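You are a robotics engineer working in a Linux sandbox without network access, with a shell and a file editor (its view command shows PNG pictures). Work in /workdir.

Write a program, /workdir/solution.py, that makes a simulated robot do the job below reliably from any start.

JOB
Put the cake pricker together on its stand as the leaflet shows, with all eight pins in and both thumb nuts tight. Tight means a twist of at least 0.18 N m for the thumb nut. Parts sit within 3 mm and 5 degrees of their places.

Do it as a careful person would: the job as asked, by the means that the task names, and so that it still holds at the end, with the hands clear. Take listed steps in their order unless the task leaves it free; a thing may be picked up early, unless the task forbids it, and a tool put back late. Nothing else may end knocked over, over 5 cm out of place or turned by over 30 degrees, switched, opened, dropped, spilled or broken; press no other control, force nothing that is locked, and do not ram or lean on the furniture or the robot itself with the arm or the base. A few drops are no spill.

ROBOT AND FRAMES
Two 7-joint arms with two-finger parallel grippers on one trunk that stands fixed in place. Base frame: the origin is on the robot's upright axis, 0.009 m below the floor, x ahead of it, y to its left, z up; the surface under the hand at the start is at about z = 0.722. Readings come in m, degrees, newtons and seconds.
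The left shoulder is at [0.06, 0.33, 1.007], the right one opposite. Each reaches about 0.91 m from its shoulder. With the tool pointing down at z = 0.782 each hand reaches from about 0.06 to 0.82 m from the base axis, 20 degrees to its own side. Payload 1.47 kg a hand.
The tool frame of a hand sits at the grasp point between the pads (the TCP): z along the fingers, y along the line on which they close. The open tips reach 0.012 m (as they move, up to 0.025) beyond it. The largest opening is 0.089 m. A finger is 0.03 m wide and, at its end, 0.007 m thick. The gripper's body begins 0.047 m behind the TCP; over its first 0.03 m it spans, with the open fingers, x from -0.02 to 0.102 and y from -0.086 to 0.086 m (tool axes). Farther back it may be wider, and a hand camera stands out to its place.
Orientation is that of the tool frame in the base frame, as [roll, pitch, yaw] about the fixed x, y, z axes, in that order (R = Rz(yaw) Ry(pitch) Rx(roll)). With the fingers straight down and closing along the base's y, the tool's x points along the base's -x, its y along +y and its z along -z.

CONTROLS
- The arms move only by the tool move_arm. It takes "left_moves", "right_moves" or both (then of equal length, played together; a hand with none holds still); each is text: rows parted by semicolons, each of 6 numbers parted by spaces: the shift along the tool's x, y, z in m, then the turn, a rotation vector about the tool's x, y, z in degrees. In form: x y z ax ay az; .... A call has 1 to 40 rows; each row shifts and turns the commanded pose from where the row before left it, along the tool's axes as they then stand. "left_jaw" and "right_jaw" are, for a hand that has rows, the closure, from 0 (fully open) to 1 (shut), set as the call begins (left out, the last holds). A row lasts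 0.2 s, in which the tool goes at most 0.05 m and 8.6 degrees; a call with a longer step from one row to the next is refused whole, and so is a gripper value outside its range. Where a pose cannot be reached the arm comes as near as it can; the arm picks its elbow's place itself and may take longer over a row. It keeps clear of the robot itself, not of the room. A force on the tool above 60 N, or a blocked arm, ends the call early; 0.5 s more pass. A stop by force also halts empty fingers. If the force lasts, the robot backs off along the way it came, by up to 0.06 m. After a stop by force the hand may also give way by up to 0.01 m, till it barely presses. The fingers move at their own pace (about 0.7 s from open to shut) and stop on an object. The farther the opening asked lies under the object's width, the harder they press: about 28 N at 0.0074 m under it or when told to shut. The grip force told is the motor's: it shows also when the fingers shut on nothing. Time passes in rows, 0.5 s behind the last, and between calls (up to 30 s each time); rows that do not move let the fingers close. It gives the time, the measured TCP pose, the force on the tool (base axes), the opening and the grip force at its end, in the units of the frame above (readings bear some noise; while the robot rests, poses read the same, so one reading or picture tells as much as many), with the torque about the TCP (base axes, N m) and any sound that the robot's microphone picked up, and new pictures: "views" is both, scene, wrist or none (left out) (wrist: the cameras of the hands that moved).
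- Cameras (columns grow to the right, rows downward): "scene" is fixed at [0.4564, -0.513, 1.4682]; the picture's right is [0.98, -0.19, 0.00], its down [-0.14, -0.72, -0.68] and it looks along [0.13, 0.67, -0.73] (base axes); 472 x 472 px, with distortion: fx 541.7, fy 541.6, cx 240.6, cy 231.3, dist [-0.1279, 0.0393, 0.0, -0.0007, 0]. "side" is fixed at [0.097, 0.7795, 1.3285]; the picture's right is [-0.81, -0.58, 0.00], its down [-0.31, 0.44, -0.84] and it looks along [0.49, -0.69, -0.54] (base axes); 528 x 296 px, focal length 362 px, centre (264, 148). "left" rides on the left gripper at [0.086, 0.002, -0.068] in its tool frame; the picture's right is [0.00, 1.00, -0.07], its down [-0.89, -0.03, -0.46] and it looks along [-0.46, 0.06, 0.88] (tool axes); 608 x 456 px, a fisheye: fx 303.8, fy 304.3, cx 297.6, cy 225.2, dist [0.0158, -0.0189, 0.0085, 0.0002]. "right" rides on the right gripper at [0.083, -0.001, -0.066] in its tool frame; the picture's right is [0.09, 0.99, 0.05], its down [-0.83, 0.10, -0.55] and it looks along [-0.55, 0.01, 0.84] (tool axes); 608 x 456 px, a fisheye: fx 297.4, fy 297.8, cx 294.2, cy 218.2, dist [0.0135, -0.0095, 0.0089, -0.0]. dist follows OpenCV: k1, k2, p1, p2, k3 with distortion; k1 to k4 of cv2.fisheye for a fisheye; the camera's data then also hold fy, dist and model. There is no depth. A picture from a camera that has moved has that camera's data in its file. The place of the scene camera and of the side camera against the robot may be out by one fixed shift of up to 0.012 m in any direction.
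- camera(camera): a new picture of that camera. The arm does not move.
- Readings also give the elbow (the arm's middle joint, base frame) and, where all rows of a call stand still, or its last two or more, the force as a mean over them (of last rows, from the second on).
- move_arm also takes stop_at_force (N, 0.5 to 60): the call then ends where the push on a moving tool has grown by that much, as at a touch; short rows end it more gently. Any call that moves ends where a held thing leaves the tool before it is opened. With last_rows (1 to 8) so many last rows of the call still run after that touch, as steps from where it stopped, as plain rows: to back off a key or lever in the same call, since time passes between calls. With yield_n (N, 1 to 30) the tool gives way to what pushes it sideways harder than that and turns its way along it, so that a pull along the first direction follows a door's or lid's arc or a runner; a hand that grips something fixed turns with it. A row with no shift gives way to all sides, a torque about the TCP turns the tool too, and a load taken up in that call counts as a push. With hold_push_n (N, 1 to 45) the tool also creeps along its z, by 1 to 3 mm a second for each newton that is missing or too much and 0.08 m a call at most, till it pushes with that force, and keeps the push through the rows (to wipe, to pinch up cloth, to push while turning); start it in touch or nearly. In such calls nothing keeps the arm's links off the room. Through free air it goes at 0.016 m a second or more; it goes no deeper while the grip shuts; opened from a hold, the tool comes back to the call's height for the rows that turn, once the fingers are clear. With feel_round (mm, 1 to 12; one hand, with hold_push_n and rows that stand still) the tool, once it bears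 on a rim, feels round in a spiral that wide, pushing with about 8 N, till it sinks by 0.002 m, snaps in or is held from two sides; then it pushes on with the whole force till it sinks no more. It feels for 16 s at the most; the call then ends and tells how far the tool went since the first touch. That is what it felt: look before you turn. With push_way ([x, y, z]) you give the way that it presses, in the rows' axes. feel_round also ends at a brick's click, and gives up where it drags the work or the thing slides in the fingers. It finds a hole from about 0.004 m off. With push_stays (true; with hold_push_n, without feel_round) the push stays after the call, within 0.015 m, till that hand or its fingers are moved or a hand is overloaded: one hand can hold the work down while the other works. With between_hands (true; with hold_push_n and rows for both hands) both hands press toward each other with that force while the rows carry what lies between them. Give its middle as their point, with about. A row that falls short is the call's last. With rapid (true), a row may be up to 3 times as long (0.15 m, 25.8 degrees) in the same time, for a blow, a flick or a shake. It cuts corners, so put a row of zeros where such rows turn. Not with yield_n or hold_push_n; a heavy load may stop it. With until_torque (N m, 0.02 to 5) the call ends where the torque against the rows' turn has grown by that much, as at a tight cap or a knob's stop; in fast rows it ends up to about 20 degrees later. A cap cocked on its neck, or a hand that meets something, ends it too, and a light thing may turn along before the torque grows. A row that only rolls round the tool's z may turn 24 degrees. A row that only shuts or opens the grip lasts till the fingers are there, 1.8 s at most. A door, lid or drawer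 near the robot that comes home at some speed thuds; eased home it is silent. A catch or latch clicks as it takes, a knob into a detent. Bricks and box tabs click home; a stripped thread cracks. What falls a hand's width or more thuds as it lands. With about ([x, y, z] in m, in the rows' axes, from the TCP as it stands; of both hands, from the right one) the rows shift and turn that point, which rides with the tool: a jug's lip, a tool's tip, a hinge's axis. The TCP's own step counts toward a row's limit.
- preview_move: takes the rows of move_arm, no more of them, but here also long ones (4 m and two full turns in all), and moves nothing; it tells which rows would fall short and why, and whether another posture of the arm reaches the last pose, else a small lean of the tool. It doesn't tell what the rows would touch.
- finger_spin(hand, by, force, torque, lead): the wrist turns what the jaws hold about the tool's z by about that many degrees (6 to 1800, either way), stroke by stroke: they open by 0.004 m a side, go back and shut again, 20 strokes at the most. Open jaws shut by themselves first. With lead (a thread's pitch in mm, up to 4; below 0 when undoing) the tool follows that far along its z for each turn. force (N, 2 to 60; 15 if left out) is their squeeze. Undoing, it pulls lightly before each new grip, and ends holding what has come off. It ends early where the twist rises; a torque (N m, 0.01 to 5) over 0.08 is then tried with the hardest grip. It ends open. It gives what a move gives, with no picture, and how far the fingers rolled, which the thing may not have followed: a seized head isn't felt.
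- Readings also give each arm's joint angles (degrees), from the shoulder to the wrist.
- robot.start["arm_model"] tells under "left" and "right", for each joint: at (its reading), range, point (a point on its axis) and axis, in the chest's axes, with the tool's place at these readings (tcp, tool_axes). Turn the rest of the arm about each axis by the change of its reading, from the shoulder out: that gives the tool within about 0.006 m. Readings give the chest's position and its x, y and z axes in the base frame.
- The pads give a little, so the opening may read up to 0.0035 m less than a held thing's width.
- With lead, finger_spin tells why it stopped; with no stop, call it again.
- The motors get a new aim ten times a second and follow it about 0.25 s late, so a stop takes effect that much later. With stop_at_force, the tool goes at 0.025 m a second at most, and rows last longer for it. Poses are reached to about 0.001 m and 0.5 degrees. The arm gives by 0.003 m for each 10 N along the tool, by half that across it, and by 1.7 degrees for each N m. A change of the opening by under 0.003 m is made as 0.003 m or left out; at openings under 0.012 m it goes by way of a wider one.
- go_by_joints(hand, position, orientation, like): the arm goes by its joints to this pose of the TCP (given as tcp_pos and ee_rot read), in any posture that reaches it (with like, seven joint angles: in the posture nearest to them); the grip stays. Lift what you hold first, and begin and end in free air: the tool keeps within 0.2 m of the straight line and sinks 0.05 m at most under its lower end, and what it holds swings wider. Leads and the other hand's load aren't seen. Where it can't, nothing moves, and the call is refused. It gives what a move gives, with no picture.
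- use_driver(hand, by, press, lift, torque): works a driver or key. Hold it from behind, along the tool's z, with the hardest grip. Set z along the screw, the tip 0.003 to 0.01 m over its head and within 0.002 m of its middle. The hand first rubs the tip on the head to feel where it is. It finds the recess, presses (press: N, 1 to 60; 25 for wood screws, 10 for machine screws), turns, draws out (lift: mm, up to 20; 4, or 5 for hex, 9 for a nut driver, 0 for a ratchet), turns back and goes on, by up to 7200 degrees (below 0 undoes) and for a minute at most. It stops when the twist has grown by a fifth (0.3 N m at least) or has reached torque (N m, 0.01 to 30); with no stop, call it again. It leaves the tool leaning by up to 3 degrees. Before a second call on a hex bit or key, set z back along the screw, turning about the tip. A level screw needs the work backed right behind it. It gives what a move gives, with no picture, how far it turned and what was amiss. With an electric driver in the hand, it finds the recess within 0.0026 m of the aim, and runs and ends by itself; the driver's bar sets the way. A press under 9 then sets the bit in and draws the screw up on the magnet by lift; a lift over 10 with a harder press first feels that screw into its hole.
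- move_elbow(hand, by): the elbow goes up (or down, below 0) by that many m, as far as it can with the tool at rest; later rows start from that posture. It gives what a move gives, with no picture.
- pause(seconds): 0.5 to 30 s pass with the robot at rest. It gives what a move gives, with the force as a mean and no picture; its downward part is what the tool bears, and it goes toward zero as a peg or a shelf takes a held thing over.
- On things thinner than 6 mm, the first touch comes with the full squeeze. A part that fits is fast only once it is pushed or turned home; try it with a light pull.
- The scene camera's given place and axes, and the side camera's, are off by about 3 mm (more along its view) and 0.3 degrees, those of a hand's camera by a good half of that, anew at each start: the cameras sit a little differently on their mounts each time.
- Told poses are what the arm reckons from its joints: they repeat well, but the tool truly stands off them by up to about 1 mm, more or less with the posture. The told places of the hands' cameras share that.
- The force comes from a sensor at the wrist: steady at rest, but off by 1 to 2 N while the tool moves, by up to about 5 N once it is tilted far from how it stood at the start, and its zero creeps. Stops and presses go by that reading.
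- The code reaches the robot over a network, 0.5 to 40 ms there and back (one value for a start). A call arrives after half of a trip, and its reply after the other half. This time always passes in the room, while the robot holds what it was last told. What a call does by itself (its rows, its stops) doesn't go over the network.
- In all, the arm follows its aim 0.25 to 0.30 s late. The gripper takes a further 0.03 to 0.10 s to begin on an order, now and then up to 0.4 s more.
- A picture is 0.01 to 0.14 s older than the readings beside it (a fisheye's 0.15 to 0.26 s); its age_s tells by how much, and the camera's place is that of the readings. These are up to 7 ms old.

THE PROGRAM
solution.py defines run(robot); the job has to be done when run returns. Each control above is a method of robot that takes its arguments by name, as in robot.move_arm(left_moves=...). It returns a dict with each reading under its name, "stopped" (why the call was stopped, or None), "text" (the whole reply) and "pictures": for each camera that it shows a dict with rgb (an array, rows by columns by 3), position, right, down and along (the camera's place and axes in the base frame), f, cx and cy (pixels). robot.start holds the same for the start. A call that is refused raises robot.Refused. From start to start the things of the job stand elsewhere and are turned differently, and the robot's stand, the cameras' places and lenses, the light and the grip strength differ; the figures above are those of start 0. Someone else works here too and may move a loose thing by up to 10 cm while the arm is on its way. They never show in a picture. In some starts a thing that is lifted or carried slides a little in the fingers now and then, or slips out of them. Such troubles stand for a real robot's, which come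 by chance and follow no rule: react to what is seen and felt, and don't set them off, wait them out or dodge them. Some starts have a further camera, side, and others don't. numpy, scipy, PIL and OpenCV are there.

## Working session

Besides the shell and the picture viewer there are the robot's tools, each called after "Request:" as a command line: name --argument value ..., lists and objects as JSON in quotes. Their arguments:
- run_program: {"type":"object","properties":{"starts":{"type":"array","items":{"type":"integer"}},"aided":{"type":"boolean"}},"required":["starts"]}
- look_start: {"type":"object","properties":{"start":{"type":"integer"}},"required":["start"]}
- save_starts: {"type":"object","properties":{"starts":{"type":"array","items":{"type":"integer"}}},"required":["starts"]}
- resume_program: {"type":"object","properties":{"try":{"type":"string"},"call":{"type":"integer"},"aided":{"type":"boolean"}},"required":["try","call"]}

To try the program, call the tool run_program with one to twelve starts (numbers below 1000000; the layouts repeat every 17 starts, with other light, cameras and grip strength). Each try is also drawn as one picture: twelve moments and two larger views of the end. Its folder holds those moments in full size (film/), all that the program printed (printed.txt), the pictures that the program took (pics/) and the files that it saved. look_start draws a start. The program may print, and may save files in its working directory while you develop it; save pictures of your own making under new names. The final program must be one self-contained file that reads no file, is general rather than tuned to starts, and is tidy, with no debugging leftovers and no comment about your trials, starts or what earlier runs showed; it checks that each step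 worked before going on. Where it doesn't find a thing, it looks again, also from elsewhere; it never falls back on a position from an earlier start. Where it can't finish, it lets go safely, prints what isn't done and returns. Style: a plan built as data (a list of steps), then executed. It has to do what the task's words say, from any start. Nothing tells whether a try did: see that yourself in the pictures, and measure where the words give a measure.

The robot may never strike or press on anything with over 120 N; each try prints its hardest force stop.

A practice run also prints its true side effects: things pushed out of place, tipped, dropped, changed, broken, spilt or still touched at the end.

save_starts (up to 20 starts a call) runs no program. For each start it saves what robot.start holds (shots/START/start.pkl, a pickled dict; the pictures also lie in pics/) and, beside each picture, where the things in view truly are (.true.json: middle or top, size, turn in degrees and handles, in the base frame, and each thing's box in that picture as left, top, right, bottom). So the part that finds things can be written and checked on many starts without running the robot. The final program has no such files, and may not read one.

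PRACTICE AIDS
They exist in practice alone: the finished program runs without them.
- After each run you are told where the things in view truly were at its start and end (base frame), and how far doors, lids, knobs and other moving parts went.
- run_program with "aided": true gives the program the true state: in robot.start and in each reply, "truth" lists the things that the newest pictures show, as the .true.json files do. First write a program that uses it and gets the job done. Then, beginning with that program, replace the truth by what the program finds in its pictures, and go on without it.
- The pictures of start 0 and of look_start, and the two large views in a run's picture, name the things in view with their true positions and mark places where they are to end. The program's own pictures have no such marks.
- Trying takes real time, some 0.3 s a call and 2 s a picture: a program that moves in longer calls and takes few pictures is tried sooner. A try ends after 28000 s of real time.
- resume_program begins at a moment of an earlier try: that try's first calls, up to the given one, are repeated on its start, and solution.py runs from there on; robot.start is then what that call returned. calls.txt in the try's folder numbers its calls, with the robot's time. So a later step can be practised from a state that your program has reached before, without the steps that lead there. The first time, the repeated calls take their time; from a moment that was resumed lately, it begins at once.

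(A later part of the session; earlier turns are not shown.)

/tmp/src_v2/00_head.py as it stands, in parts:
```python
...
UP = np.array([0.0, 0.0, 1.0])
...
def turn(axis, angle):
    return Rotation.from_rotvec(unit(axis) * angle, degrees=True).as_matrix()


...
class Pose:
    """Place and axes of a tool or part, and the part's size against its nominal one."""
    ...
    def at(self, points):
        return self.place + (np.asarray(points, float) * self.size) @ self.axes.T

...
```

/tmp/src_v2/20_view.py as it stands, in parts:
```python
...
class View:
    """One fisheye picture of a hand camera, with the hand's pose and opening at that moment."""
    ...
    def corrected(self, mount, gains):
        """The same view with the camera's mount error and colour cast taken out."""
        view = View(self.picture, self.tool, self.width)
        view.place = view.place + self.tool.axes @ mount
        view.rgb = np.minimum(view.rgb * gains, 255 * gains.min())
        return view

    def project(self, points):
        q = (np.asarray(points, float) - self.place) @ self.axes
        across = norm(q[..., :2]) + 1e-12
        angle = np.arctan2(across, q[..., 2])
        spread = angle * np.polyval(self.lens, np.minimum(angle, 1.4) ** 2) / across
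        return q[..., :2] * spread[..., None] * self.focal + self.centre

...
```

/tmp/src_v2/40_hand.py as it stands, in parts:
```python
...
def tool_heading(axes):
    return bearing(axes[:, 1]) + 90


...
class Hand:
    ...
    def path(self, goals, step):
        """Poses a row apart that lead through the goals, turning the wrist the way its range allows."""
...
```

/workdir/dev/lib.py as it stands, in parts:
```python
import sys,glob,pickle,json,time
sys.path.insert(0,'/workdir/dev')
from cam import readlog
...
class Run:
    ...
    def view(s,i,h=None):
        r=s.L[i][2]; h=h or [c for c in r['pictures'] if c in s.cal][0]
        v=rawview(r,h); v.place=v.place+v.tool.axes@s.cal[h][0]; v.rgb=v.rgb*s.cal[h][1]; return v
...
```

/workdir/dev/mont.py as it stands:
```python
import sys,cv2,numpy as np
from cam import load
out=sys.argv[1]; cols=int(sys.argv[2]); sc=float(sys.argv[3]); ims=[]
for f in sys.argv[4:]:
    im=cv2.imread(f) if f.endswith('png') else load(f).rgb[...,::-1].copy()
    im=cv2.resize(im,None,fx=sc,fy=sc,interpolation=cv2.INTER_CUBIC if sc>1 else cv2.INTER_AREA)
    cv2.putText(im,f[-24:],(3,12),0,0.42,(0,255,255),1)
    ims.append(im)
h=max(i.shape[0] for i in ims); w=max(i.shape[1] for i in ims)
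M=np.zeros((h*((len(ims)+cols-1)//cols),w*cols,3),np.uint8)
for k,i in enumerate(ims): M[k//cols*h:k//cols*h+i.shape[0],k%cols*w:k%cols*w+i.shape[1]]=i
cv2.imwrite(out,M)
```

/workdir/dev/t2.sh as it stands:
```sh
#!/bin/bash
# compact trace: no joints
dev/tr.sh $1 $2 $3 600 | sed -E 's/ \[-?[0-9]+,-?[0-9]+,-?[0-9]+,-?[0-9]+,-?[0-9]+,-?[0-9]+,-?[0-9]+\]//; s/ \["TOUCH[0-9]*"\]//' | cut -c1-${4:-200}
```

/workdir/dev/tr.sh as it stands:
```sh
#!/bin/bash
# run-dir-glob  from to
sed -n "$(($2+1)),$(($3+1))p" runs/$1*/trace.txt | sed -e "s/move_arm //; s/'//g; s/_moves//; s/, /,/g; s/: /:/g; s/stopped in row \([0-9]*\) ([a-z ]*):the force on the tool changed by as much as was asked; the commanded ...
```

```bash
cd /workdir; for s in 20 25; do echo == $s; grep -v "track_stand" runs/029_start$s/notes.txt | awk '/FAILED/{n++} n<3' | tail -n 34 | cut -c1-260; done
```

```text
== 20
0 STEP 0 find the parts
11    measure_stand  [678.3 174.8 853.9] y83.88 t0.0 d [-1.8 -2.1  0.4] q0.74
11    measure_stand  [677.6 174.4 853.8] y83.54 t0.0 d [-0.7 -0.3 -0.1] q0.97
11 stock False [1.007 1.007 1.085] table 0.7910 [678.3 174.8 853.9] y83.88 t0.0 ['[519.2 491.6 819.8] y64.98 t1.4', '[642.  485.1 817.6] y88.14 t1.3'] 8 [] ['[726.5 -48.9 813.4] y0.00 t0.0']
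19 stock True [1.007 1.007 1.085] table 0.7910 [679.5 175.3 854. ] y83.67 t0.0 ['[519.2 491.5 819.4] y64.83 t1.4', '[642.2 485.1 817.4] y88.24 t1.3'] 8 [] ['[726.  -49.1 814.3] y0.00 t0.0', '[ 897.3 -263.1  805.7] y0.00 t0.0']
19 STEP 1 put the pin plate on the stand
22    fetch_flat plate [519.1 492.5 820.4] y64.92 t0.0 d [-0.  1.  1.] q1.00
22    fetch_flat plate [519.1 492.5 820.3] y64.92 t0.0 d [ 0.  0. -0.] q1.00
27    check_load plate [518.3 492.1 989.4] y64.82 t0.1 d [-0.3  0.3 -0.8] q1.00
28    check_load plate [596.8 188.7 913.3] y-66.13 t0.1 d [-0.6  0.1  0.2] q1.00
33    mount plate [678.8 174.2 861.9] y83.76 t0.3 d [1.8 1.6 0.3] q1.00
33 STEP 2 put pin 1 into the back row
33    grasp c0 [594.7 -71.8 857.6] y0.00 t0.0 left h-37 l0
34    draw_pin  [594.9 -74.4 857.6] y0.00 t0.0 d [ 0.2 -2.6  0. ] q1.00
39 FAILED put pin 1 into the back row
47 stock False [1.007 1.007 1.085] table 0.7910 [677.8 175.3 853.1] y83.61 t0.0 ['[641.9 484.4 819.1] y88.06 t1.4'] 7 [[632.0, 116.0, 808.0]] ['[726.1 -49.3 814.6] y0.00 t0.0']
56 stock True [1.007 1.007 1.085] table 0.7910 [678.5 175.5 853.1] y83.46 t0.0 ['[642.1 484.4 818.5] y88.21 t1.6'] 7 [[632.0, 116.0, 808.0], [1114.0, 38.0, 828.0]] ['[726.3 -49.5 815.1] y0.00 t0.0', '[ 897.5 -263.1  805.9] y0.00 t0.0']
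64    shaft [631.  114.8 802.2] h-100.5 s-4.8 q0.577
64    shaft [631.  114.8 802.2] h-100.5 s-4.8 q0.577
64    grasp c468 [631.  114.8 802.2] y79.50 t85.2 left h-76 l48
64    grasp c311 [631.  114.8 802.2] y79.50 t85.2 left h54 l48
66 FAILED put pin 1 into the back row
75 stock False [1.007 1.007 1.085] table 0.7910 [677.5 175.9 853. ] y83.52 t0.0 ['[641.9 484.2 819.3] y88.11 t1.6'] 7 [[632.0, 117.0, 808.0]] ['[726.4 -49.1 814.4] y0.00 t0.0']
83 stock True [1.007 1.007 1.085] table 0.7910 [677.8 175.6 853.1] y83.63 t0.0 ['[642.2 484.2 818.9] y88.28 t1.7'] 7 [[632.0, 117.0, 808.0]] ['[726.2 -49.2 814.1] y0.00 t0.0', '[ 897.6 -263.4  805. ] y0.00 t0.0']
88    shaft [631.  115.  801.6] h-100.5 s-4.8 q0.581
88    shaft [631.  115.  801.6] h-100.5 s-4.8 q0.581
88    grasp c477 [631.  115.  801.6] y79.50 t85.2 left h-76 l48
88    grasp c335 [631.  115.  801.6] y79.50 t85.2 left h79 l48
== 25
61    draw_pin  [ 622.6 -133.2  817.4] y0.00 t0.0 d [ 1.4 -1.   0. ] q1.00
73 STEP 6 put pin 1 into the front row
73    grasp c8 [681.  -74.8 817.6] y0.00 t0.0 left h-8 l12
74    draw_pin  [682.4 -75.1 817.6] y0.00 t0.0 d [ 1.4 -0.4  0. ] q1.00
85 STEP 7 put pin 2 into the front row
85    grasp c10 [ 689.5 -151.6  817.6] y0.00 t0.0 right h16 l16
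90    draw_pin  [ 690.5 -151.4  817.6] y0.00 t0.0 d [1.  0.2 0. ] q1.00
101 STEP 8 put pin 3 into the front row
101    grasp c7 [ 685.3 -113.2  817.1] y0.00 t0.0 right h19 l8
102    draw_pin  [ 685.9 -112.7  817.1] y0.00 t0.0 d [0.6 0.5 0. ] q1.00
113 STEP 9 put pin 4 into the front row
113    grasp c4 [ 622.7 -171.6  814.7] y0.00 t0.0 right h16 l4
114    draw_pin  [ 622.7 -171.6  814.7] y0.00 t0.0 d [0. 0. 0.] q0.00
114 FAILED put pin 4 into the front row
124 stock False [0.971 0.971 0.993] table 0.7548 [631.3 154.5 811.9] y95.02 t0.0 ['[680.8 501.2 782.8] y130.34 t3.5'] 0 [] ['[ 897.6 -168.8  768.8] y0.00 t0.0', '[719.6 207.4 769.6] y0.00 t0.0']
132 stock True [0.971 0.971 0.993] table 0.7548 [631.4 154.7 812.6] y95.02 t0.0 ['[680.7 500.8 783.4] y130.40 t3.8'] 0 [[624.0, -283.0, 764.0]] ['[ 897.8 -169.1  769.2] y0.00 t0.0', '[719.6 207.3 769.4] y0.00 t0.0']
135    shaft [ 623.5 -282.   759.4] h105.0 s-4.8 q0.804
135    shaft [ 623.5 -282.   759.4] h105.0 s-4.8 q0.804
135    grasp c61 [ 623.5 -282.   759.4] y-75.00 t85.2 right h105 l48
135    grasp c4 [ 623.5 -282.   759.4] y-75.00 t85.2 right h-75 l0
137    pick_up  [ 623.8 -282.1  758.7] y-75.00 t85.2 d [ 0.3 -0.2 -0.7] q1.00
137    pick_up  [ 623.9 -282.   758.7] y-75.00 t85.2 d [0.1 0.1 0. ] q1.00
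139    pick_up  [ 624.  -282.4  759.1] y-75.00 t85.2 d [ 0.1 -0.3  0. ] q1.00
152    grasp cinf
152 FAILED put pin 4 into the front row
160 stock True [0.971 0.971 0.993] table 0.7548 [631.3 154.9 812.4] y95.13 t0.0 ['[680.4 501.7 782.6] y130.42 t3.6'] 0 [[533.0, 140.0, 762.0]] ['[ 897.7 -168.7  769. ] y0.00 t0.0', '[719.5 207.7 768.7] y0.00 t0.0']
163    shaft [533.4 139.  758.3] h-9.0 s-4.8 q0.455
163    shaft [533.4 139.  758.3] h-9.0 s-4.8 q0.455
163    grasp c61 [533.4 139.  758.3] y171.00 t85.2 right h351 l48
163    grasp c5 [533.4 139.  758.3] y171.00 t85.2 right h171 l0
167    pick_up  [532.  139.1 760.2] y171.00 t85.2 d [-1.4  0.1  2. ] q1.00
167    pick_up  [532.2 139.2 760.2] y171.00 t85.2 d [0.2 0.1 0. ] q1.00
169    pick_up  [533.2 139.1 758.9] y171.00 t85.2 d [ 1.  -0.1  0. ] q1.00
182    grasp cinf
```

```bash
cd /workdir; dev/t2.sh 029_start20 36 39 220; dev/t2.sh 029_start20 65 66 260; dev/t2.sh 029_start25 141 152 150; python3 dev/mont.py /tmp/m.png 3 0.7 29_20:63 29_25:11 29_25:61 29_25:90 29_25:150 29_25:151
```

```text
36 {left:8,saf:3} 101.2 [0.5948,-0.0745,0.8784] [179.9,0.1,-36.7] [0.0,0.3,0.2] [-0.02,0.0,0.0] 0.0208 0.1  
37 {left:3,left_jaw:1.0} 102.5 [0.5947,-0.0746,0.8785] [179.9,0.1,-36.7] [-0.3,-0.1,0.3] [-0.01,0.0,0.0] 0.0108 28.1  
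38 {left:8} 104.7 [0.5947,-0.0741,0.943] [179.9,0.1,-36.7] [-0.4,0.1,0.0] [0.0,-0.06,0.0] 0.0108 27.9  
39 {left:14,V} 107.2 [0.6318,0.13,1.005] [-180.0,0.1,-19.1] [-0.4,0.1,-0.2] [-0.01,-0.05,0.0] 0.0 22.7 stopped in row 9 (left hand):the held thing left the tool; the commanded pose is now the measured one [heard:thud,sto
65 {left:14,left_jaw:0.764,V} 191.7 [0.625,0.1064,0.9397] [180.0,-47.8,54.8] [0.2,-0.1,0.1] [0.03,0.02,0.02] 0.0204 0.0  
66 {left:5,left_jaw:0.764,V} 193.3 [0.6328,0.103,0.8837] [176.2,-48.7,57.4] [4.3,-0.9,31.3] [0.04,-0.41,-0.12] 0.0224 3.4  
141 {right:3,right_jaw:1.0} 346.3 [0.6238,-0.2826,0.7803] [-180.0,-0.3,-75.0] [0.0,0.1,0.0] [-0.02,0.01,0.0] 0.0104 27.9  
142 {right:7} 348.2 [0.6242,-0.2828,0.8394] [-180.0,-0.3,-75.0] [-0.1,-0.1,-0.1] [0.01,0.0,0.0] 0.0104 28.2  
143 {right:40} 356.9 [0.5008,0.143,0.7996] [-179.9,0.1,172.0] [0.2,-0.2,-0.2] [0.02,0.05,0.0] 0.0104 27.6  
144 {right:2} 357.8 [0.5007,0.1433,0.8002] [-179.9,0.1,172.0] [-0.1,-0.2,0.2] [0.02,-0.01,-0.01] 0.0104 27.7  
145 {right:15,saf:2.5} 361.0 [0.5013,0.1434,0.7801] [-179.9,0.1,172.0] [0.5,0.0,0.8] [-0.01,0.06,0.0] 0.0104 27.6 TOUCH13
146 {right:3,right_jaw:0.793} 362.4 [0.5013,0.1434,0.7801] [-179.9,0.1,172.0] [0.3,-0.1,0.5] [0.01,0.05,-0.01] 0.0185 0.1  
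147 {right:5} 363.9 [0.5005,0.1436,0.8151] [-179.9,0.1,172.0] [0.0,-0.1,0.1] [0.01,0.01,0.0] 0.0185 0.0  
148 {right:33} 371.0 [0.3995,-0.5597,1.0352] [-179.9,0.0,-34.0] [-0.1,0.0,0.1] [0.0,0.0,0.0] 0.0185 0.1  
149 move_elbow {hand:right,by:0.3} 371.8 [0.3994,-0.5599,1.0352] [-179.9,0.0,-34.0] [-0.1,-0.1,0.2] [0.0,0.0,0.0] 0.0185 0.1  [right hand out of reach
150 {left:21,left_jaw:0.0,V} 376.6 [0.4837,0.1513,0.924] [179.7,0.1,-97.8] [0.3,-0.1,-0.1] [-0.01,0.06,-0.01] 0.0889 0.0  
151 {left:12,V} 379.5 [0.4837,0.1512,0.9241] [179.7,0.1,-22.7] [0.3,0.0,0.0] [-0.01,0.04,-0.02] 0.0889 0.0  
152 {left:12,V} 382.4 [0.4839,0.1503,0.9241] [-179.9,0.0,52.2] [0.6,0.1,-0.1] [-0.03,0.1,-0.01] 0.0889 0.1  
```

View /tmp/m.png

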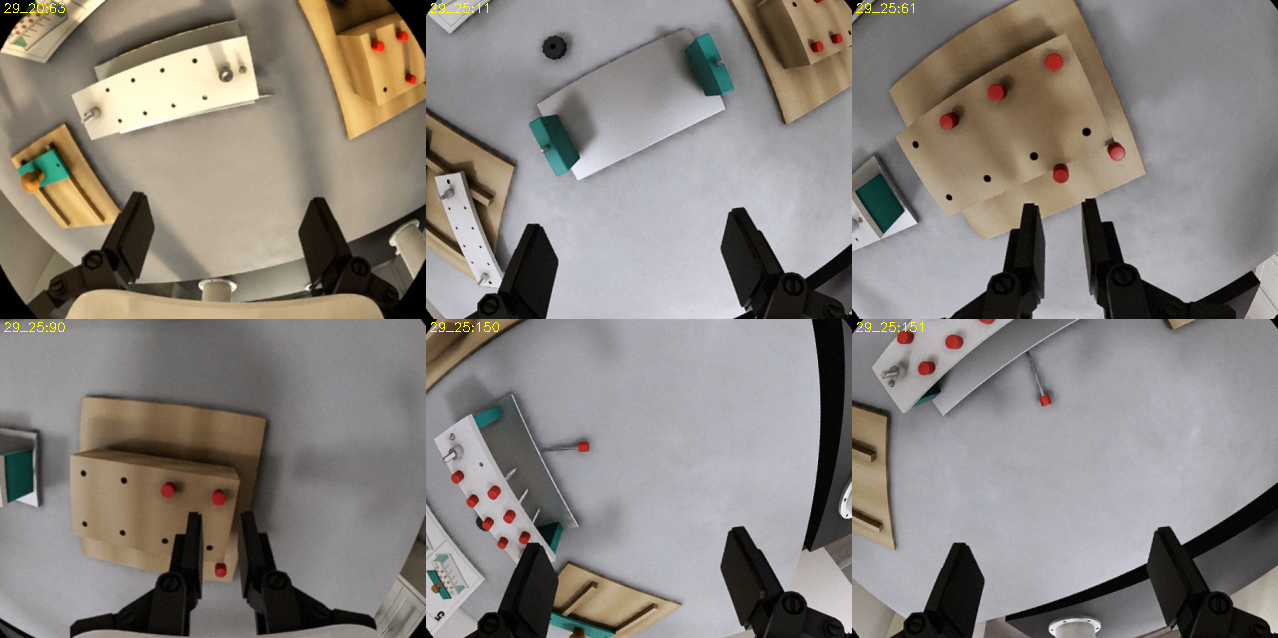

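```bash
cd /workdir; echo == 28; awk '$1>=125 && $1<=180' runs/029_start28/notes.txt | cut -c1-200; dev/t2.sh 029_start28 140 156 130;  dev/t2.sh 029_start28 177 179 130; echo == 26; awk '$1>=30 && $1<=135' runs/029_start26/notes.txt | grep -v "track\|pick_up" | cut -c1-200
```

```text
== 28
156    track_stand plate [709.   35.  769.1] y85.38 t0.0 d [ 0.3 -0.4 -0.8] q1.00
156 FAILED put pin 2 into the front row
164    track_stand plate [709.1  34.9 769.5] y85.41 t0.0 d [ 0.2 -0.   0.4] q1.00
164 stock False [0.897 0.897 1.018] table 0.7027 [709.1  34.9 761.3] y85.41 t0.0 ['[737.3 353.  728.9] y136.58 t2.9'] 2 [[675.0, 59.0, 716.0]] ['[ 640.5 -328.4  715. ] y0.00 t0.0']
172    track_stand plate [709.2  34.5 769.7] y85.43 t0.0 d [ 0.  -0.4  0.2] q1.00
172 stock True [0.897 0.897 1.018] table 0.7027 [709.2  34.5 761.5] y85.43 t0.0 ['[737.2 352.8 729.1] y136.50 t3.8'] 2 [[675.0, 59.0, 716.0]] ['[ 640.4 -328.4  714.7] y0.00 t0.0', '[ 578.4 -303.5  715
177    shaft [674.4  58.5 714.2] h-13.5 s-6.8 q0.522
177    shaft [674.4  58.5 714.2] h-15.0 s-4.8 q0.505
177    grasp c305 [674.4  58.5 714.2] y165.00 t85.2 right h345 l48
177    grasp c261 [674.4  58.5 714.2] y165.00 t85.2 left h345 l8
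179 FAILED put pin 2 into the front row
140 {right:9,saf:2.5} 325.3 [0.6939,0.0514,0.8462] [179.9,-11.9,31.0] [0.5,0.1,0.1] [0.02,0.04,0.0] 0.0099 28.3 TOUCH6
141 {right:6} 327.1 [0.6985,0.051,0.8482] [-179.7,-12.0,30.9] [0.1,0.0,-0.5] [0.0,0.0,-0.01] 0.0099 27.9  
142 {right:9,saf:2.5} 328.8 [0.699,0.0514,0.8462] [-179.7,-12.0,30.9] [0.4,0.2,0.3] [0.0,-0.01,0.0] 0.0099 27.9 TOUCH6
143 {right:5} 330.4 [0.6975,0.0529,0.8483] [179.8,-11.8,31.0] [0.5,-0.2,-0.3] [0.04,0.06,0.01] 0.0099 28.0  
144 {right:9,saf:2.5} 332.1 [0.6978,0.0531,0.846] [179.8,-11.8,31.0] [0.6,0.0,0.3] [0.04,0.04,0.01] 0.0099 27.7 TOUCH6
145 {right:7} 334.1 [0.6928,0.0488,0.8485] [-179.8,-12.4,30.9] [0.5,-0.2,-0.2] [0.01,0.06,0.02] 0.0099 27.2  
146 {right:9,saf:2.5} 335.8 [0.693,0.049,0.8461] [-179.8,-12.4,30.9] [0.8,0.1,0.5] [0.03,0.06,0.01] 0.0099 27.9 TOUCH6
147 {right:7} 337.8 [0.7001,0.0533,0.8482] [179.8,-11.7,31.0] [0.0,0.0,-0.3] [0.01,-0.01,0.01] 0.0099 27.6  
148 {right:9,saf:2.5} 339.6 [0.7001,0.0537,0.8457] [179.8,-11.7,31.0] [0.4,0.0,0.1] [0.03,0.0,0.0] 0.0099 27.5 TOUCH7
149 {right:7} 341.6 [0.6936,0.0477,0.848] [-179.7,-11.9,30.9] [0.2,-0.1,-0.3] [0.02,0.02,0.0] 0.0099 27.7  
150 {right:8,saf:2.5} 343.3 [0.6941,0.0481,0.8458] [-179.7,-11.9,30.9] [0.7,-0.2,0.2] [0.05,0.04,0.01] 0.0099 28.0 TOUCH6
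151 {right:5} 344.9 [0.6922,0.0497,0.848] [179.7,-12.1,31.0] [0.4,-0.2,-0.4] [0.04,0.04,0.01] 0.0099 28.2  
152 {right:8,saf:2.5} 347.1 [0.692,0.05,0.8418] [179.8,-12.1,31.0] [-0.4,0.2,0.0] [-0.02,0.04,0.0] 0.0099 27.7  
153 {right:10,saf:3} 349.6 [0.6919,0.0503,0.8125] [179.8,-12.1,30.9] [-0.4,0.0,0.7] [0.07,0.14,0.02] 0.0096 27.9  
154 {right:3,right_jaw:0.802} 351.0 [0.6922,0.0498,0.8125] [179.8,-12.1,30.9] [0.3,-0.4,-0.1] [0.05,0.05,0.03] 0.0177 0.1  
155 {right:5} 352.6 [0.692,0.0496,0.847] [179.8,-12.1,30.9] [0.3,0.2,-0.2] [-0.03,0.04,0.0] 0.0177 0.0  
156 {right:9,right_jaw:0.551,V} 354.9 [0.6538,0.004,0.8845] [179.8,-12.2,29.7] [0.3,0.1,-0.3] [0.0,0.04,0.01] 0.0396 0.1  
177 {left:12,V} 419.8 [0.6571,0.0673,0.8765] [-179.9,0.2,51.3] [0.0,0.0,0.1] [0.02,0.0,-0.01] 0.0888 0.1  
178 {left:17,left_jaw:0.764,V} 424.2 [0.6759,0.0589,0.8524] [-179.9,-7.7,-15.0] [-0.1,0.1,0.1] [0.0,0.01,-0.01] 0.0207 0.1  
179 {left:5,left_jaw:0.764,V} 425.5 [0.6756,0.0589,0.7925] [-179.9,-7.7,-15.0] [-1.4,-0.2,2.9] [0.05,0.01,0.01] 0.0207 0.1 stopped
== 26
33    check_load plate [598.8 358.5 983.5] y81.79 t0.3 d [ 0.2 -0.3 -0.7] q1.00
34    check_load plate [594.2 114.7 907.7] y-25.49 t0.3 d [ 0.1 -0.4  0.1] q1.00
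39    mount plate [684.1  72.3 856.6] y64.57 t0.3 d [ 0.5 -0.6  0.6] q1.00
39 STEP 2 put pin 1 into the back row
44    grasp c12 [ 640.  -159.1  854.6] y0.00 t0.0 left h-40 l20
47    draw_pin  [ 639.8 -159.4  854.6] y0.00 t0.0 d [-0.2 -0.3  0. ] q1.00
60 STEP 3 put pin 2 into the back row
60    grasp c12 [ 612.4 -206.4  852.7] y0.00 t0.0 right h13 l20
63    draw_pin  [ 612.4 -206.4  852.7] y0.00 t0.0 d [0. 0. 0.] q0.00
63 FAILED put pin 2 into the back row
71 stock False [1.01  1.01  1.076] table 0.7861 [683.8  73.  848.1] y64.52 t0.0 ['[716.2 338.1 811.4] y77.68 t1.1'] 4 [] ['[ 719.  -385.4  800.5] y0.00 t0.0']
79 stock False [1.01  1.01  1.076] table 0.7861 [683.6  73.1 848.1] y64.51 t0.0 ['[716.  337.8 811.8] y77.73 t1.0'] 4 [[586.0, -242.0, 804.0], [602.0, -284.0, 855.0], [1079.0, -59.0, 873.0], [1078.0, 
87 stock True [1.01  1.01  1.076] table 0.7861 [683.6  73.  848.1] y64.52 t0.0 ['[716.1 338.1 811.3] y77.70 t1.5'] 4 [[585.0, -242.0, 803.0], [602.0, -284.0, 853.0], [1079.0, -59.0, 873.0], [1078.0, -
104    shaft [ 601.6 -284.   853.1] h63.0 s-80.8 q0.497
104    grasp c100 [ 601.6 -284.   853.1] y0.00 t0.0 right h5 l20
127 STEP 4 put pin 3 into the back row
131    shaft [ 585.2 -243.5  798.7] h64.5 s-4.8 q0.833
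131    shaft [ 585.2 -243.5  798.7] h64.5 s-4.8 q0.833
131    grasp c446 [ 585.2 -243.5  798.7] y-115.50 t85.2 right h65 l48
131    grasp c378 [ 585.2 -243.5  798.7] y-115.50 t85.2 right h65 l40
133 FAILED put pin 3 into the back row
```

```bash
cd /workdir; awk '$1>=108 && $1<=125' runs/029_start28/notes.txt | cut -c1-200; dev/t2.sh 029_start28 108 122 130; echo; awk '$1>=133 && $1<=260' runs/029_start26/notes.txt | grep -v "track\|pick_up\|stock" | cut -c1-150; dev/t2.sh 029_start26 47 52 130;  dev/t2.sh 029_start26 133 133 130; python3 dev/mont.py /tmp/m.png 3 0.7 29_26:47 29_26:63 29_26:103 29_26:130 29_26:132 29_28:176
```

```text
112    track_stand plate [708.3  35.2 769.4] y85.46 t0.0 d [-0.2  0.   0.1] q1.00
112 STEP 7 put pin 2 into the front row
112    grasp c7 [ 631.4 -187.5  763.8] y0.00 t0.0 right h14 l12
113    draw_pin  [ 631.8 -187.6  763.8] y0.00 t0.0 d [ 0.5 -0.1  0. ] q0.75
118    track_stand plate [708.7  35.4 769.9] y85.47 t0.0 d [0.4 0.2 0.5] q1.00
108 {right:20,saf:2.5} 263.5 [0.698,0.077,0.8417] [-179.9,-16.1,32.5] [0.4,0.4,0.1] [-0.07,0.05,0.0] 0.0096 28.0  
109 {right:6,saf:3} 265.3 [0.6984,0.0769,0.8259] [-179.9,-16.1,32.5] [0.6,-0.3,-0.1] [0.04,0.09,0.03] 0.0096 28.0  
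110 {right:3,right_jaw:0.802} 266.7 [0.6985,0.0769,0.826] [-179.9,-16.1,32.5] [0.5,-0.3,-0.1] [0.05,0.06,0.02] 0.0171 0.1  
111 {right:5} 268.2 [0.6978,0.0774,0.8612] [-179.9,-16.1,32.6] [0.7,-0.1,-0.2] [0.02,0.1,0.02] 0.0171 0.0  
112 {right:10,right_jaw:0.551,V} 270.8 [0.6477,0.0006,0.8828] [180.0,-16.0,29.5] [0.4,-0.2,0.1] [0.01,0.07,0.02] 0.0405 0.1  
113 {right:13,right_jaw:0.764,V} 274.2 [0.6185,-0.1912,0.8259] [180.0,-12.0,13.9] [0.5,0.1,0.1] [-0.01,0.08,0.02] 0.0213 0.0  
114 {right:3} 275.4 [0.6336,-0.1876,0.8035] [180.0,-12.0,13.9] [0.5,-0.2,-0.4] [0.03,0.05,0.01] 0.0213 0.1  
115 {right:8,saf:3} 277.6 [0.6334,-0.1877,0.7874] [180.0,-12.0,13.9] [0.8,-0.3,-0.1] [0.05,0.12,0.02] 0.0213 0.2  
116 {right:3,right_jaw:1.0} 278.9 [0.6334,-0.1876,0.7875] [-179.9,-12.0,13.9] [0.7,-0.2,0.3] [0.05,0.12,0.02] 0.0099 27.4  
117 {right:8} 281.1 [0.6334,-0.1882,0.8488] [180.0,-12.1,13.9] [0.1,-0.1,-0.1] [0.03,0.01,0.01] 0.0099 28.0  
118 {right:12,V} 284.1 [0.6533,0.0037,0.8828] [-179.9,-12.1,29.4] [0.2,-0.1,0.2] [0.0,0.04,0.01] 0.0099 28.1  
119 {right:8} 286.3 [0.6964,0.0503,0.8586] [-180.0,-12.1,30.7] [0.3,0.1,-0.1] [0.0,0.05,0.0] 0.0099 27.8  
120 {right:20,saf:2.5} 290.1 [0.6961,0.0504,0.8468] [-179.9,-12.1,30.7] [0.6,0.3,0.7] [-0.01,0.08,0.01] 0.0099 27.4 TOUCH17
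121 {right:5} 291.7 [0.6952,0.0496,0.8485] [-179.8,-11.7,31.1] [0.7,-0.2,-0.2] [0.04,0.1,0.02] 0.0099 28.0  
122 {right:9,saf:2.5} 293.4 [0.6954,0.0504,0.8466] [-179.8,-11.7,31.1] [0.7,-0.1,0.6] [0.05,0.04,0.01] 0.0099 27.5 TOUCH6

133 FAILED put pin 3 into the back row
168    shaft [ 585.3 -243.5  798.9] h64.5 s-4.8 q0.832
168    shaft [ 585.3 -243.5  798.9] h64.5 s-4.8 q0.832
168    grasp c471 [ 585.3 -243.5  798.9] y-115.50 t85.2 right h40 l48
168    grasp c406 [ 585.3 -243.5  798.9] y-115.50 t85.2 right h65 l24
170 FAILED put pin 3 into the back row
198    shaft [ 607.  -248.6  852.7] h78.0 s-34.8 q0.525
198    shaft [ 607.  -248.6  852.7] h78.0 s-4.8 q0.432
198    grasp c172 [ 607.  -248.6  852.7] y-102.00 t85.2 right h78 l48
198    grasp c102 [ 607.  -248.6  852.7] y-102.00 t85.2 right h-102 l0
207 FAILED put pin 3 into the back row
252    shaft [ 563.7 -280.8  799.5] h70.5 s-6.8 q0.818
252    shaft [ 563.7 -280.8  799.5] h70.5 s-4.8 q0.816
252    grasp c184 [ 563.7 -280.8  799.5] y-109.50 t85.2 right h70 l48
252    grasp c127 [ 563.7 -280.8  799.5] y-109.50 t85.2 right h70 l48
47 {left:25,left_jaw:0.764,V} 150.4 [0.6288,-0.151,0.9182] [-180.0,-20.0,-40.0] [0.0,0.0,0.1] [0.0,0.02,-0.01] 0.0213 0.0  
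48 {left:3} 151.6 [0.6406,-0.1611,0.8953] [-180.0,-20.0,-40.0] [0.1,-0.1,0.0] [0.01,0.03,-0.01] 0.0213 0.1  
49 {left:8,saf:3} 153.8 [0.6404,-0.1614,0.8794] [-180.0,-20.0,-40.0] [0.2,-0.1,0.2] [0.02,0.04,-0.01] 0.0213 0.0  
50 {left:3,left_jaw:1.0} 155.1 [0.6404,-0.1614,0.8794] [-180.0,-20.0,-40.0] [0.3,-0.1,0.1] [0.02,0.02,0.0] 0.0108 28.0  
51 {left:8} 157.3 [0.6401,-0.161,0.9432] [-180.0,-20.0,-40.1] [0.1,-0.1,-0.1] [0.02,0.02,-0.01] 0.0108 28.0  
52 {left:14,V} 160.7 [0.6114,0.1012,0.975] [179.8,-19.9,-22.2] [-0.1,-0.1,0.2] [0.02,0.01,-0.01] 0.0108 27.9  
133 {right:4,right_jaw:0.764,V} 401.7 [0.5871,-0.254,0.8725] [177.4,-40.8,65.7] [-1.0,-3.2,22.3] [0.08,-0.53,-0.03] 0.0225 1.5  
```

View /tmp/m.png

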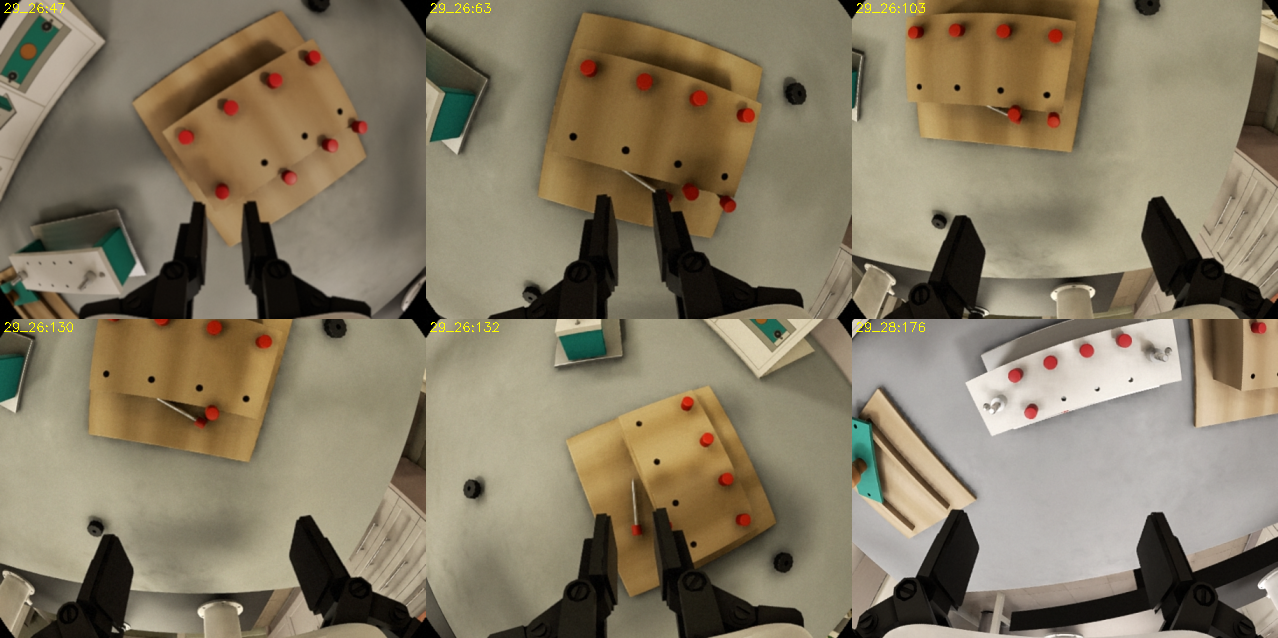

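```bash
cd /workdir; cat > dev/heldset.py <<'EOF'
import sys,os; sys.path.insert(0,'/workdir/dev')
from lib import *
def build(names):
    out=[]
    for n in names:
        R=Run(n); L=R.L
        for i,(nm,a,r) in enumerate(L):
            for h in R.cal:
                if nm=='move_arm' and h in r['pictures'] and 0.008<r[h+'_width']<0.013 and i+2<len(L) and L[i+2][1].get('stop_at_force')==2.5:
                    j=i+2; first=np.array(L[i+1][2][h+'_tcp_pos']); k=1
                    while L[j+2][1].get('stop_at_force')==2.5: j+=2; k+=1
                    v=R.view(i,h); off=(np.array(L[j][2][h+'_tcp_pos'])-first)@turn(UP,tool_heading(v.tool.axes))
                    out.append((n,i,h,r['pictures'][h],r[h+'_tcp_pos'],r[h+'_ee_rot'],r[h+'_width'],R.cal[h],k,off[:2]*1000))
    return out
def load():
    for n,i,h,p,pos,rot,w,cal,k,off in pickle.load(open('/tmp/held.pkl','rb')):
        yield n,i,View(p,Pose(pos,Rotation.from_euler('xyz',rot,degrees=True).as_matrix()),w).corrected(*cal),k,off
if __name__=='__main__':
    pickle.dump(build(['29_%d'%s for s in (18,22,24,25,26,27,28,20)]+['16_0','16_2','16_4','16_6']),open('/tmp/held.pkl','wb'))
EOF
python3 dev/heldset.py; cat > /tmp/t.py <<'EOF'
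import sys; sys.path.insert(0,'/workdir/dev')
from heldset import *
T=[];cnt={}
for n,i,v,k,off in load():
    cnt[n]=cnt.get(n,0)+1
    if k>2: print(n,i,k,off,'lean %.0f'%(180-v.tool.tilt))
    if k<=2 and cnt[n]>2: continue
    x,y=v.project(v.tool.at((0,0,.022))-UP*.035).astype(int)
    im=cv2.resize(np.clip(v.rgb[y-60:y+70,x-25:x+25,::-1],0,255).astype(np.uint8),None,fx=2,fy=2,interpolation=cv2.INTER_CUBIC)
    cv2.putText(im,f'{n}:{i} {k}',(2,10),0,.35,(0,255,255)); T.append(im)
print(cnt)
T+=[T[0]*0]*(-len(T)%13)
cv2.imwrite('/tmp/m.png',np.vstack([np.hstack(T[i:i+13]) for i in range(0,len(T),13)]))
EOF
python3 /tmp/t.py
```

```text
29_24 66 4 [-1.63 -0.47] lean 0
29_27 37 5 [0.34 0.62] lean 0
29_27 106 3 [ 1.61 -0.16] lean 4
29_28 39 9 [2.9  0.88] lean 8
29_28 118 17 [-3.98  1.9 ] lean 12
29_20 371 4 [-0.02 -1.14] lean 12
29_20 499 9 [ 2.52 -0.2 ] lean 16
{'29_18': 8, '29_22': 8, '29_24': 8, '29_25': 7, '29_26': 7, '29_27': 8, '29_28': 8, '29_20': 7}
```

View /tmp/m.png

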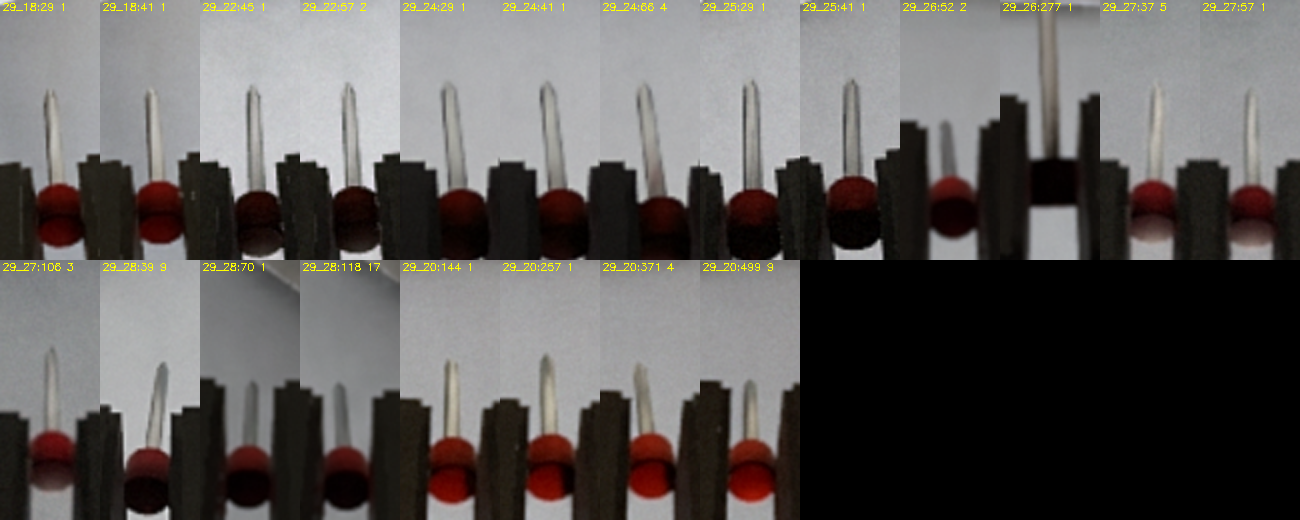

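```bash
cd /workdir; awk '($1>=12 && $1<=40)||($1>=150 && $1<=200)||($1>=330 && $1<=360)' runs/029_start22/notes.txt | grep -v "track" | cut -c1-230;  dev/t2.sh 029_start22 163 163 100; grep -n "STEP 1[1-7]\|track_stand cover" runs/029_start24/notes.txt | cut -c1-100 | cut -d: -f2-; grep "STEP 1[1-7]\|track_stand cover" runs/029_start26/notes.txt | cut -c1-100
```

```text
12    fetch_flat plate [564.6 557.3 727.4] y-104.25 t0.3 d [-1.  -1.   0.3] q1.00
12    fetch_flat plate [564.6 557.3 727.2] y-104.24 t0.0 d [-0.   0.  -0.1] q1.00
17    check_load plate [561.1 543.4 883.3] y-104.41 t0.2 d [ 0.5 -0.3  0.1] q1.00
18    check_load plate [547.7 281.2 816.6] y-170.94 t0.3 d [-0.   0.1 -0. ] q1.00
19 FAILED put the pin plate on the stand
27 stock True [0.933 0.933 1.019] table 0.6988 [647.1 298.6 757.8] y99.28 t0.0 ['[603.9 307.1 715.3] y146.04 t0.3', '[655.  575.  722.2] y77.48 t5.0'] 8 [] ['[756.2 -70.5 712.3] y0.00 t0.0', '[884.3 135.9 711.5] y0.00 t0.0']
28    fetch_flat plate [603.6 306.6 715.5] y146.12 t0.2 d [-0.4 -0.5  0.2] q1.00
28    fetch_flat plate [603.6 306.6 715.6] y146.12 t0.0 d [ 0.1 -0.   0. ] q1.00
33    check_load plate [530.6 355.6 878.7] y145.56 t8.0 d [0.4 0.3 0.3] q0.62
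34    check_load plate [577.5 286.4 814.2] y-170.55 t0.1 d [-0.4 -0.2 -0.4] q0.62
39    mount plate [646.8 298.3 765.6] y99.47 t0.1 d [ 0.2  0.1 -0.1] q1.00
39 STEP 2 put pin 1 into the back row
39    grasp c0 [665.2 142.6 762.2] y0.00 t0.0 left h-17 l0
40    draw_pin  [665.4 143.1 762.2] y0.00 t0.0 d [0.2 0.5 0. ] q1.00
150    check_load cover [576.1 289.5 830.9] y99.42 t0.3 d [-0.2 -0.2 -0. ] q1.00
155    mount cover [647.  298.7 781.9] y99.89 t2.1 d [0.7 0.1 1. ] q0.94
155 STEP 11 screw on thumb nut 1
155    grasp c14 [756.2 -70.5 712.3] y0.00 t0.0 left h-30 l24
158    pick_up  [756.3 -68.7 713.3] y0.00 t0.0 d [0.1 1.8 1. ] q1.00
158    pick_up  [756.2 -68.7 713.3] y0.00 t0.0 d [-0.1  0.   0. ] q1.00
160    pick_up  [756.3 -68.8 714. ] y0.00 t0.0 d [ 0.2 -0.1  0. ] q1.00
163 FAILED screw on thumb nut 1
172 stock True [0.933 0.933 1.019] table 0.6988 [646.2 298.5 758.1] y99.24 t0.0 [] 0 [] ['[746.9 -64.6 713.9] y0.00 t0.0', '[884.4 136.4 710.8] y0.00 t0.0']
174    look_at_stud  [636.5 360.6 799.5] y0.00 t0.0 d [0. 0. 0.] q0.00
174    grasp c14 [746.9 -64.6 713.9] y0.00 t0.0 left h-30 l20
176    pick_up  [747.6 -64.1 714.3] y0.00 t0.0 d [0.7 0.6 0.4] q0.77
176    pick_up  [747.5 -63.8 714.3] y0.00 t0.0 d [-0.1  0.3  0. ] q0.88
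178    pick_up  [747.4 -63.8 714. ] y0.00 t0.0 d [-0.1  0.   0. ] q0.86
181    start_nut  [566.5 301.3 879.6] y176.63 t0.2 d [-3.9  0.2  0. ] q0.50
344 stock True [0.933 0.933 1.019] table 0.6988 [646.2 297.8 757.6] y99.30 t0.0 [] 0 [] ['[748.8 -63.7 713.4] y0.00 t0.0', '[884.1 136.  711.4] y0.00 t0.0']
346    look_at_stud  [636.  360.2 799.6] y0.00 t0.0 d [0. 0. 0.] q0.00
346    grasp c16 [748.8 -63.7 713.4] y0.00 t0.0 left h0 l24
348    pick_up  [748.4 -62.3 713.6] y0.00 t0.0 d [-0.4  1.4  0.2] q0.75
348    pick_up  [748.3 -62.4 713.6] y0.00 t0.0 d [-0.1 -0.1  0. ] q0.82
350    pick_up  [748.4 -62.4 714.1] y0.00 t0.0 d [ 0.1 -0.   0. ] q0.82
353    start_nut  [562.  304.9 878.2] y176.60 t0.3 d [-3.9  1.8  0. ] q0.65
163 {left:20,V} 386.6 [0.7325,-0.055,0.8217] [-179.8,-24.0,-30.0] [-0.4,0.7,0.6] [-0.09,-0.02,0.0] 0
144    track_stand cover [613.9 169.6 788.9] y92.65 t0.0 d [0.6 0.1 0.7] q0.97
144 STEP 11 screw on thumb nut 1
151    track_stand cover [613.2 169.4 788.6] y92.35 t0.0 d [-0.7 -0.2 -0.2] q0.97
162    track_stand cover [614.1 170.9 789.1] y92.54 t0.0 d [1.  1.5 0.5] q0.92
170 STEP 12 screw on thumb nut 2
179    track_stand cover [613.  170.2 788.8] y92.71 t0.0 d [-1.1 -0.8 -0.3] q0.93
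193    track_stand cover [613.7 169.7 789.2] y92.51 t0.0 d [ 0.6 -0.4  0.3] q0.82
201 STEP 13 tighten thumb nut 1
202    track_stand cover [613.7 171.  789.3] y92.55 t0.0 d [0.  1.2 0.1] q0.81
217 STEP 14 tighten thumb nut 2
218    track_stand cover [609.3 182.2 789.3] y97.34 t0.0 d [-4.4 11.2  0. ] q0.06
219    track_stand cover [557.2 199.9 788.5] y33.09 t0.0 d [ 0.2  0.1 -0.4] q0.90
220    track_stand cover [556.7 199.6 788.7] y33.20 t0.0 d [-0.5 -0.3  0.2] q0.86
234 STEP 15 take the hands clear
236 STEP 16 UNDO
237    track_stand cover [549.9 189.  788.7] y36.30 t0.0 d [ -6.8 -10.6   0.1] q0.09
238    track_stand cover [567.4 146.2 788.9] y163.92 t0.0 d [ 0.   0.5 -0.3] q0.91
239    track_stand cover [567.  145.9 788.7] y163.90 t0.0 d [-0.3 -0.4 -0.2] q0.89
247 STEP 17 UNDO
248    track_stand cover [570.4 153.1 788.8] y169.67 t0.0 d [3.4 7.2 0.1] q0.89
385    track_stand cover [684.8  72.  873.8] y64.48 t0.0 d [ 1.2 -0.6 -0.1] q1.00
385 STEP 11 screw on thumb nut 1
392    track_stand cover [684.6  71.8 873.5] y64.65 t0.0 d [-0.2 -0.3 -0.3] q1.00
403    track_stand cover [685.2  71.1 873.5] y64.11 t0.0 d [ 0.5 -0.7  0.1] q0.93
410 STEP 12 screw on thumb nut 2
419    track_stand cover [685.3  72.5 873.4] y64.60 t0.0 d [ 0.1  1.4 -0.1] q0.97
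434    track_stand cover [685.7  72.6 873.4] y64.36 t0.0 d [ 0.5  0.  -0.1] q0.86
441 STEP 13 tighten thumb nut 1
442    track_stand cover [684.9  73.2 873.6] y64.02 t0.0 d [-0.9  0.6  0.2] q0.85
456 STEP 14 tighten thumb nut 2
457    track_stand cover [686.4  80.9 873.6] y61.34 t0.0 d [1.5 7.7 0. ] q0.06
458    track_stand cover [659.6  93.1 873. ] y35.35 t0.0 d [-0.5  0.9 -0.7] q0.87
459    track_stand cover [659.1  93.8 872.7] y35.37 t0.0 d [-0.5  0.7 -0.3] q0.87
474 STEP 15 take the hands clear
476 STEP 16 UNDO
477    track_stand cover [658.6  94.1 872.6] y37.76 t0.0 d [-0.5  0.4 -0.1] q0.12
485 STEP 17 UNDO
486    track_stand cover [659.5  76.9 873. ] y23.32 t0.0 d [-8.2  0.4 -0.3] q0.83
```

```bash
cd /workdir; dev/t2.sh 029_start24 206 214 260 | sed -E 's/\[0\.[0-9]+,0\.[0-9]+,(0\.[0-9]+)\]/\1/'; dev/t2.sh 029_start24 224 232 260| sed -E 's/\[0\.[0-9]+,0\.[0-9]+,(0\.[0-9]+)\]/\1/'; echo; dev/t2.sh 029_start27 281 289 260| sed -E 's/\[0\.[0-9]+,0\.[0-9]+,(0\.[0-9]+)\]/\1/'; python3 dev/mont.py /tmp/m.png 3 0.7 29_22:28 29_22:158 29_22:176 29_22:181 29_22:174 29_24:220
```

```text
206 {left:3,left_jaw:1.0} 743.5 0.8192 [-180.0,0.2,-9.8] [-0.6,0.4,0.4] [0.09,-0.04,0.0] 0.0241 28.0  
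207 {left:23,until_torque:0.38} 750.6 0.8187 [-179.7,0.0,-69.3] [0.0,0.7,5.1] [0.05,-0.05,0.27] 0.0237 27.8  
208 {left:3,left_jaw:0.551} 751.8 0.8187 [179.8,0.3,-69.8] [-0.9,1.0,-0.2] [-0.13,-0.13,-0.03] 0.0396 0.0  
209 {left:10} 754.3 0.8188 [179.9,0.1,-9.9] [-0.6,0.7,-0.1] [-0.1,-0.09,-0.01] 0.0396 0.1  
210 {left:3,left_jaw:1.0} 755.6 0.8188 [179.9,0.1,-9.8] [-0.8,1.3,0.2] [-0.25,-0.04,-0.07] 0.0248 27.6  
211 {left:23,until_torque:0.38} 764.0 0.8178 [-179.8,0.0,-69.3] [1.1,-0.3,3.2] [-0.17,-0.19,0.26] 0.0237 27.9  
212 {left:3,left_jaw:0.551} 765.1 0.8188 [179.9,0.1,-69.7] [-0.6,0.7,-0.5] [-0.08,-0.08,-0.02] 0.0396 0.1  
213 {left:10} 767.6 0.8191 [-179.9,0.1,-9.7] [-0.5,1.0,-0.3] [-0.14,-0.08,-0.03] 0.0396 0.0  
214 finger_spin {hand:left,by:8,force:15,torque:0.25,lead:0.8} 779.9 0.819 [-179.9,0.0,-20.7] [-0.3,0.9,-0.7] [-0.12,-0.05,-0.03] 0.0377 0.1  [fingers rolled:8.0,strokes:2]
224 {left:3,left_jaw:1.0} 807.4 0.8176 [179.9,0.1,-20.6] [-0.9,0.9,0.8] [-0.19,0.11,-0.06] 0.0252 28.3  
225 {left:23,until_torque:0.38} 815.4 0.8168 [-179.9,-0.2,-80.1] [-3.0,2.9,8.2] [-0.03,0.05,0.14] 0.0233 28.1  
226 {left:3,left_jaw:0.551} 816.5 0.8173 [-179.9,-0.2,-80.7] [-0.7,1.1,-0.5] [-0.15,-0.1,-0.03] 0.0396 0.1  
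227 {left:10} 819.0 0.8172 [179.9,-0.2,-20.6] [-0.5,0.8,-0.4] [-0.11,-0.08,-0.02] 0.0396 0.1  
228 {left:3,left_jaw:1.0} 820.6 0.8174 [-180.0,-0.2,-20.5] [0.4,3.2,0.3] [-0.12,-0.11,0.02] 0.0248 27.7  
229 {left:23,until_torque:0.38} 828.5 0.8166 [-179.9,-0.2,-80.3] [0.6,1.9,6.2] [-0.1,-0.04,0.25] 0.0237 27.7  
230 {left:3,left_jaw:0.551} 829.6 0.8172 [-179.9,-0.2,-80.9] [-0.4,0.8,-0.6] [-0.12,-0.05,-0.02] 0.0396 0.0  
231 {left:10} 832.2 0.8172 [179.9,-0.2,-20.5] [-0.3,0.6,-0.1] [-0.09,-0.04,-0.03] 0.0396 0.0  
232 finger_spin {hand:left,by:8,force:15,torque:0.25,lead:0.8} 843.8 0.8173 [180.0,-0.1,-32.1] [-0.8,0.8,-0.3] [-0.1,-0.12,-0.02] 0.0374 0.0 the twist at the wrist rose to the torque asked for [fingers rolled:8.0,strokes:2,stopped:the twist at 

281 {left:23,until_torque:0.38} 912.6 0.8199 [-179.9,-0.2,-32.0] [-0.3,1.6,0.4] [-0.17,-0.01,-0.01] 0.0237 27.7 stopped in row 11 (left hand):the torque grew by the amount asked; the commanded pose is now the measured one [stopped in row 11 (le
282 {left:3,left_jaw:0.551} 913.9 0.8199 [-179.9,-0.2,-32.0] [-0.2,0.3,0.1] [-0.06,-0.04,0.0] 0.0396 0.1  
283 {left:5} 915.5 0.8196 [179.9,-0.2,-10.2] [-0.1,0.3,0.1] [-0.05,-0.03,0.0] 0.0396 0.0  
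284 {left:3,left_jaw:1.0} 916.8 0.8197 [-180.0,-0.2,-10.2] [0.1,1.0,0.1] [0.11,-0.07,-0.07] 0.0253 27.9  
285 {left:23,until_torque:0.38} 920.1 0.819 [180.0,-0.2,-31.4] [-1.5,1.4,0.7] [-0.06,-0.03,-0.14] 0.0232 27.8 stopped in row 12 (left hand):the torque grew by the amount asked; the commanded pose is now the measured one [stopped in row 12 (left 
286 {left:3,left_jaw:0.551} 921.4 0.8192 [180.0,-0.2,-31.4] [-0.3,0.2,0.1] [-0.03,-0.07,0.0] 0.0396 0.0  
287 {left:5} 923.0 0.8195 [179.9,-0.2,-10.3] [-0.3,0.2,0.0] [-0.03,-0.07,0.0] 0.0396 0.1  
288 finger_spin {hand:left,by:8,force:15,torque:0.25,lead:0.8} 927.9 0.8193 [179.9,-0.1,-18.2] [-0.3,0.1,0.1] [-0.02,-0.05,0.0] 0.038 0.0  [fingers rolled:8.0,strokes:1]
289 finger_spin {hand:left,by:8,force:15,torque:0.2,lead:0.8} 932.5 0.8193 [-179.9,-0.1,-26.2] [-0.1,0.0,0.1] [0.0,-0.04,0.0] 0.038 0.0  [fingers rolled:8.0,strokes:1]
```

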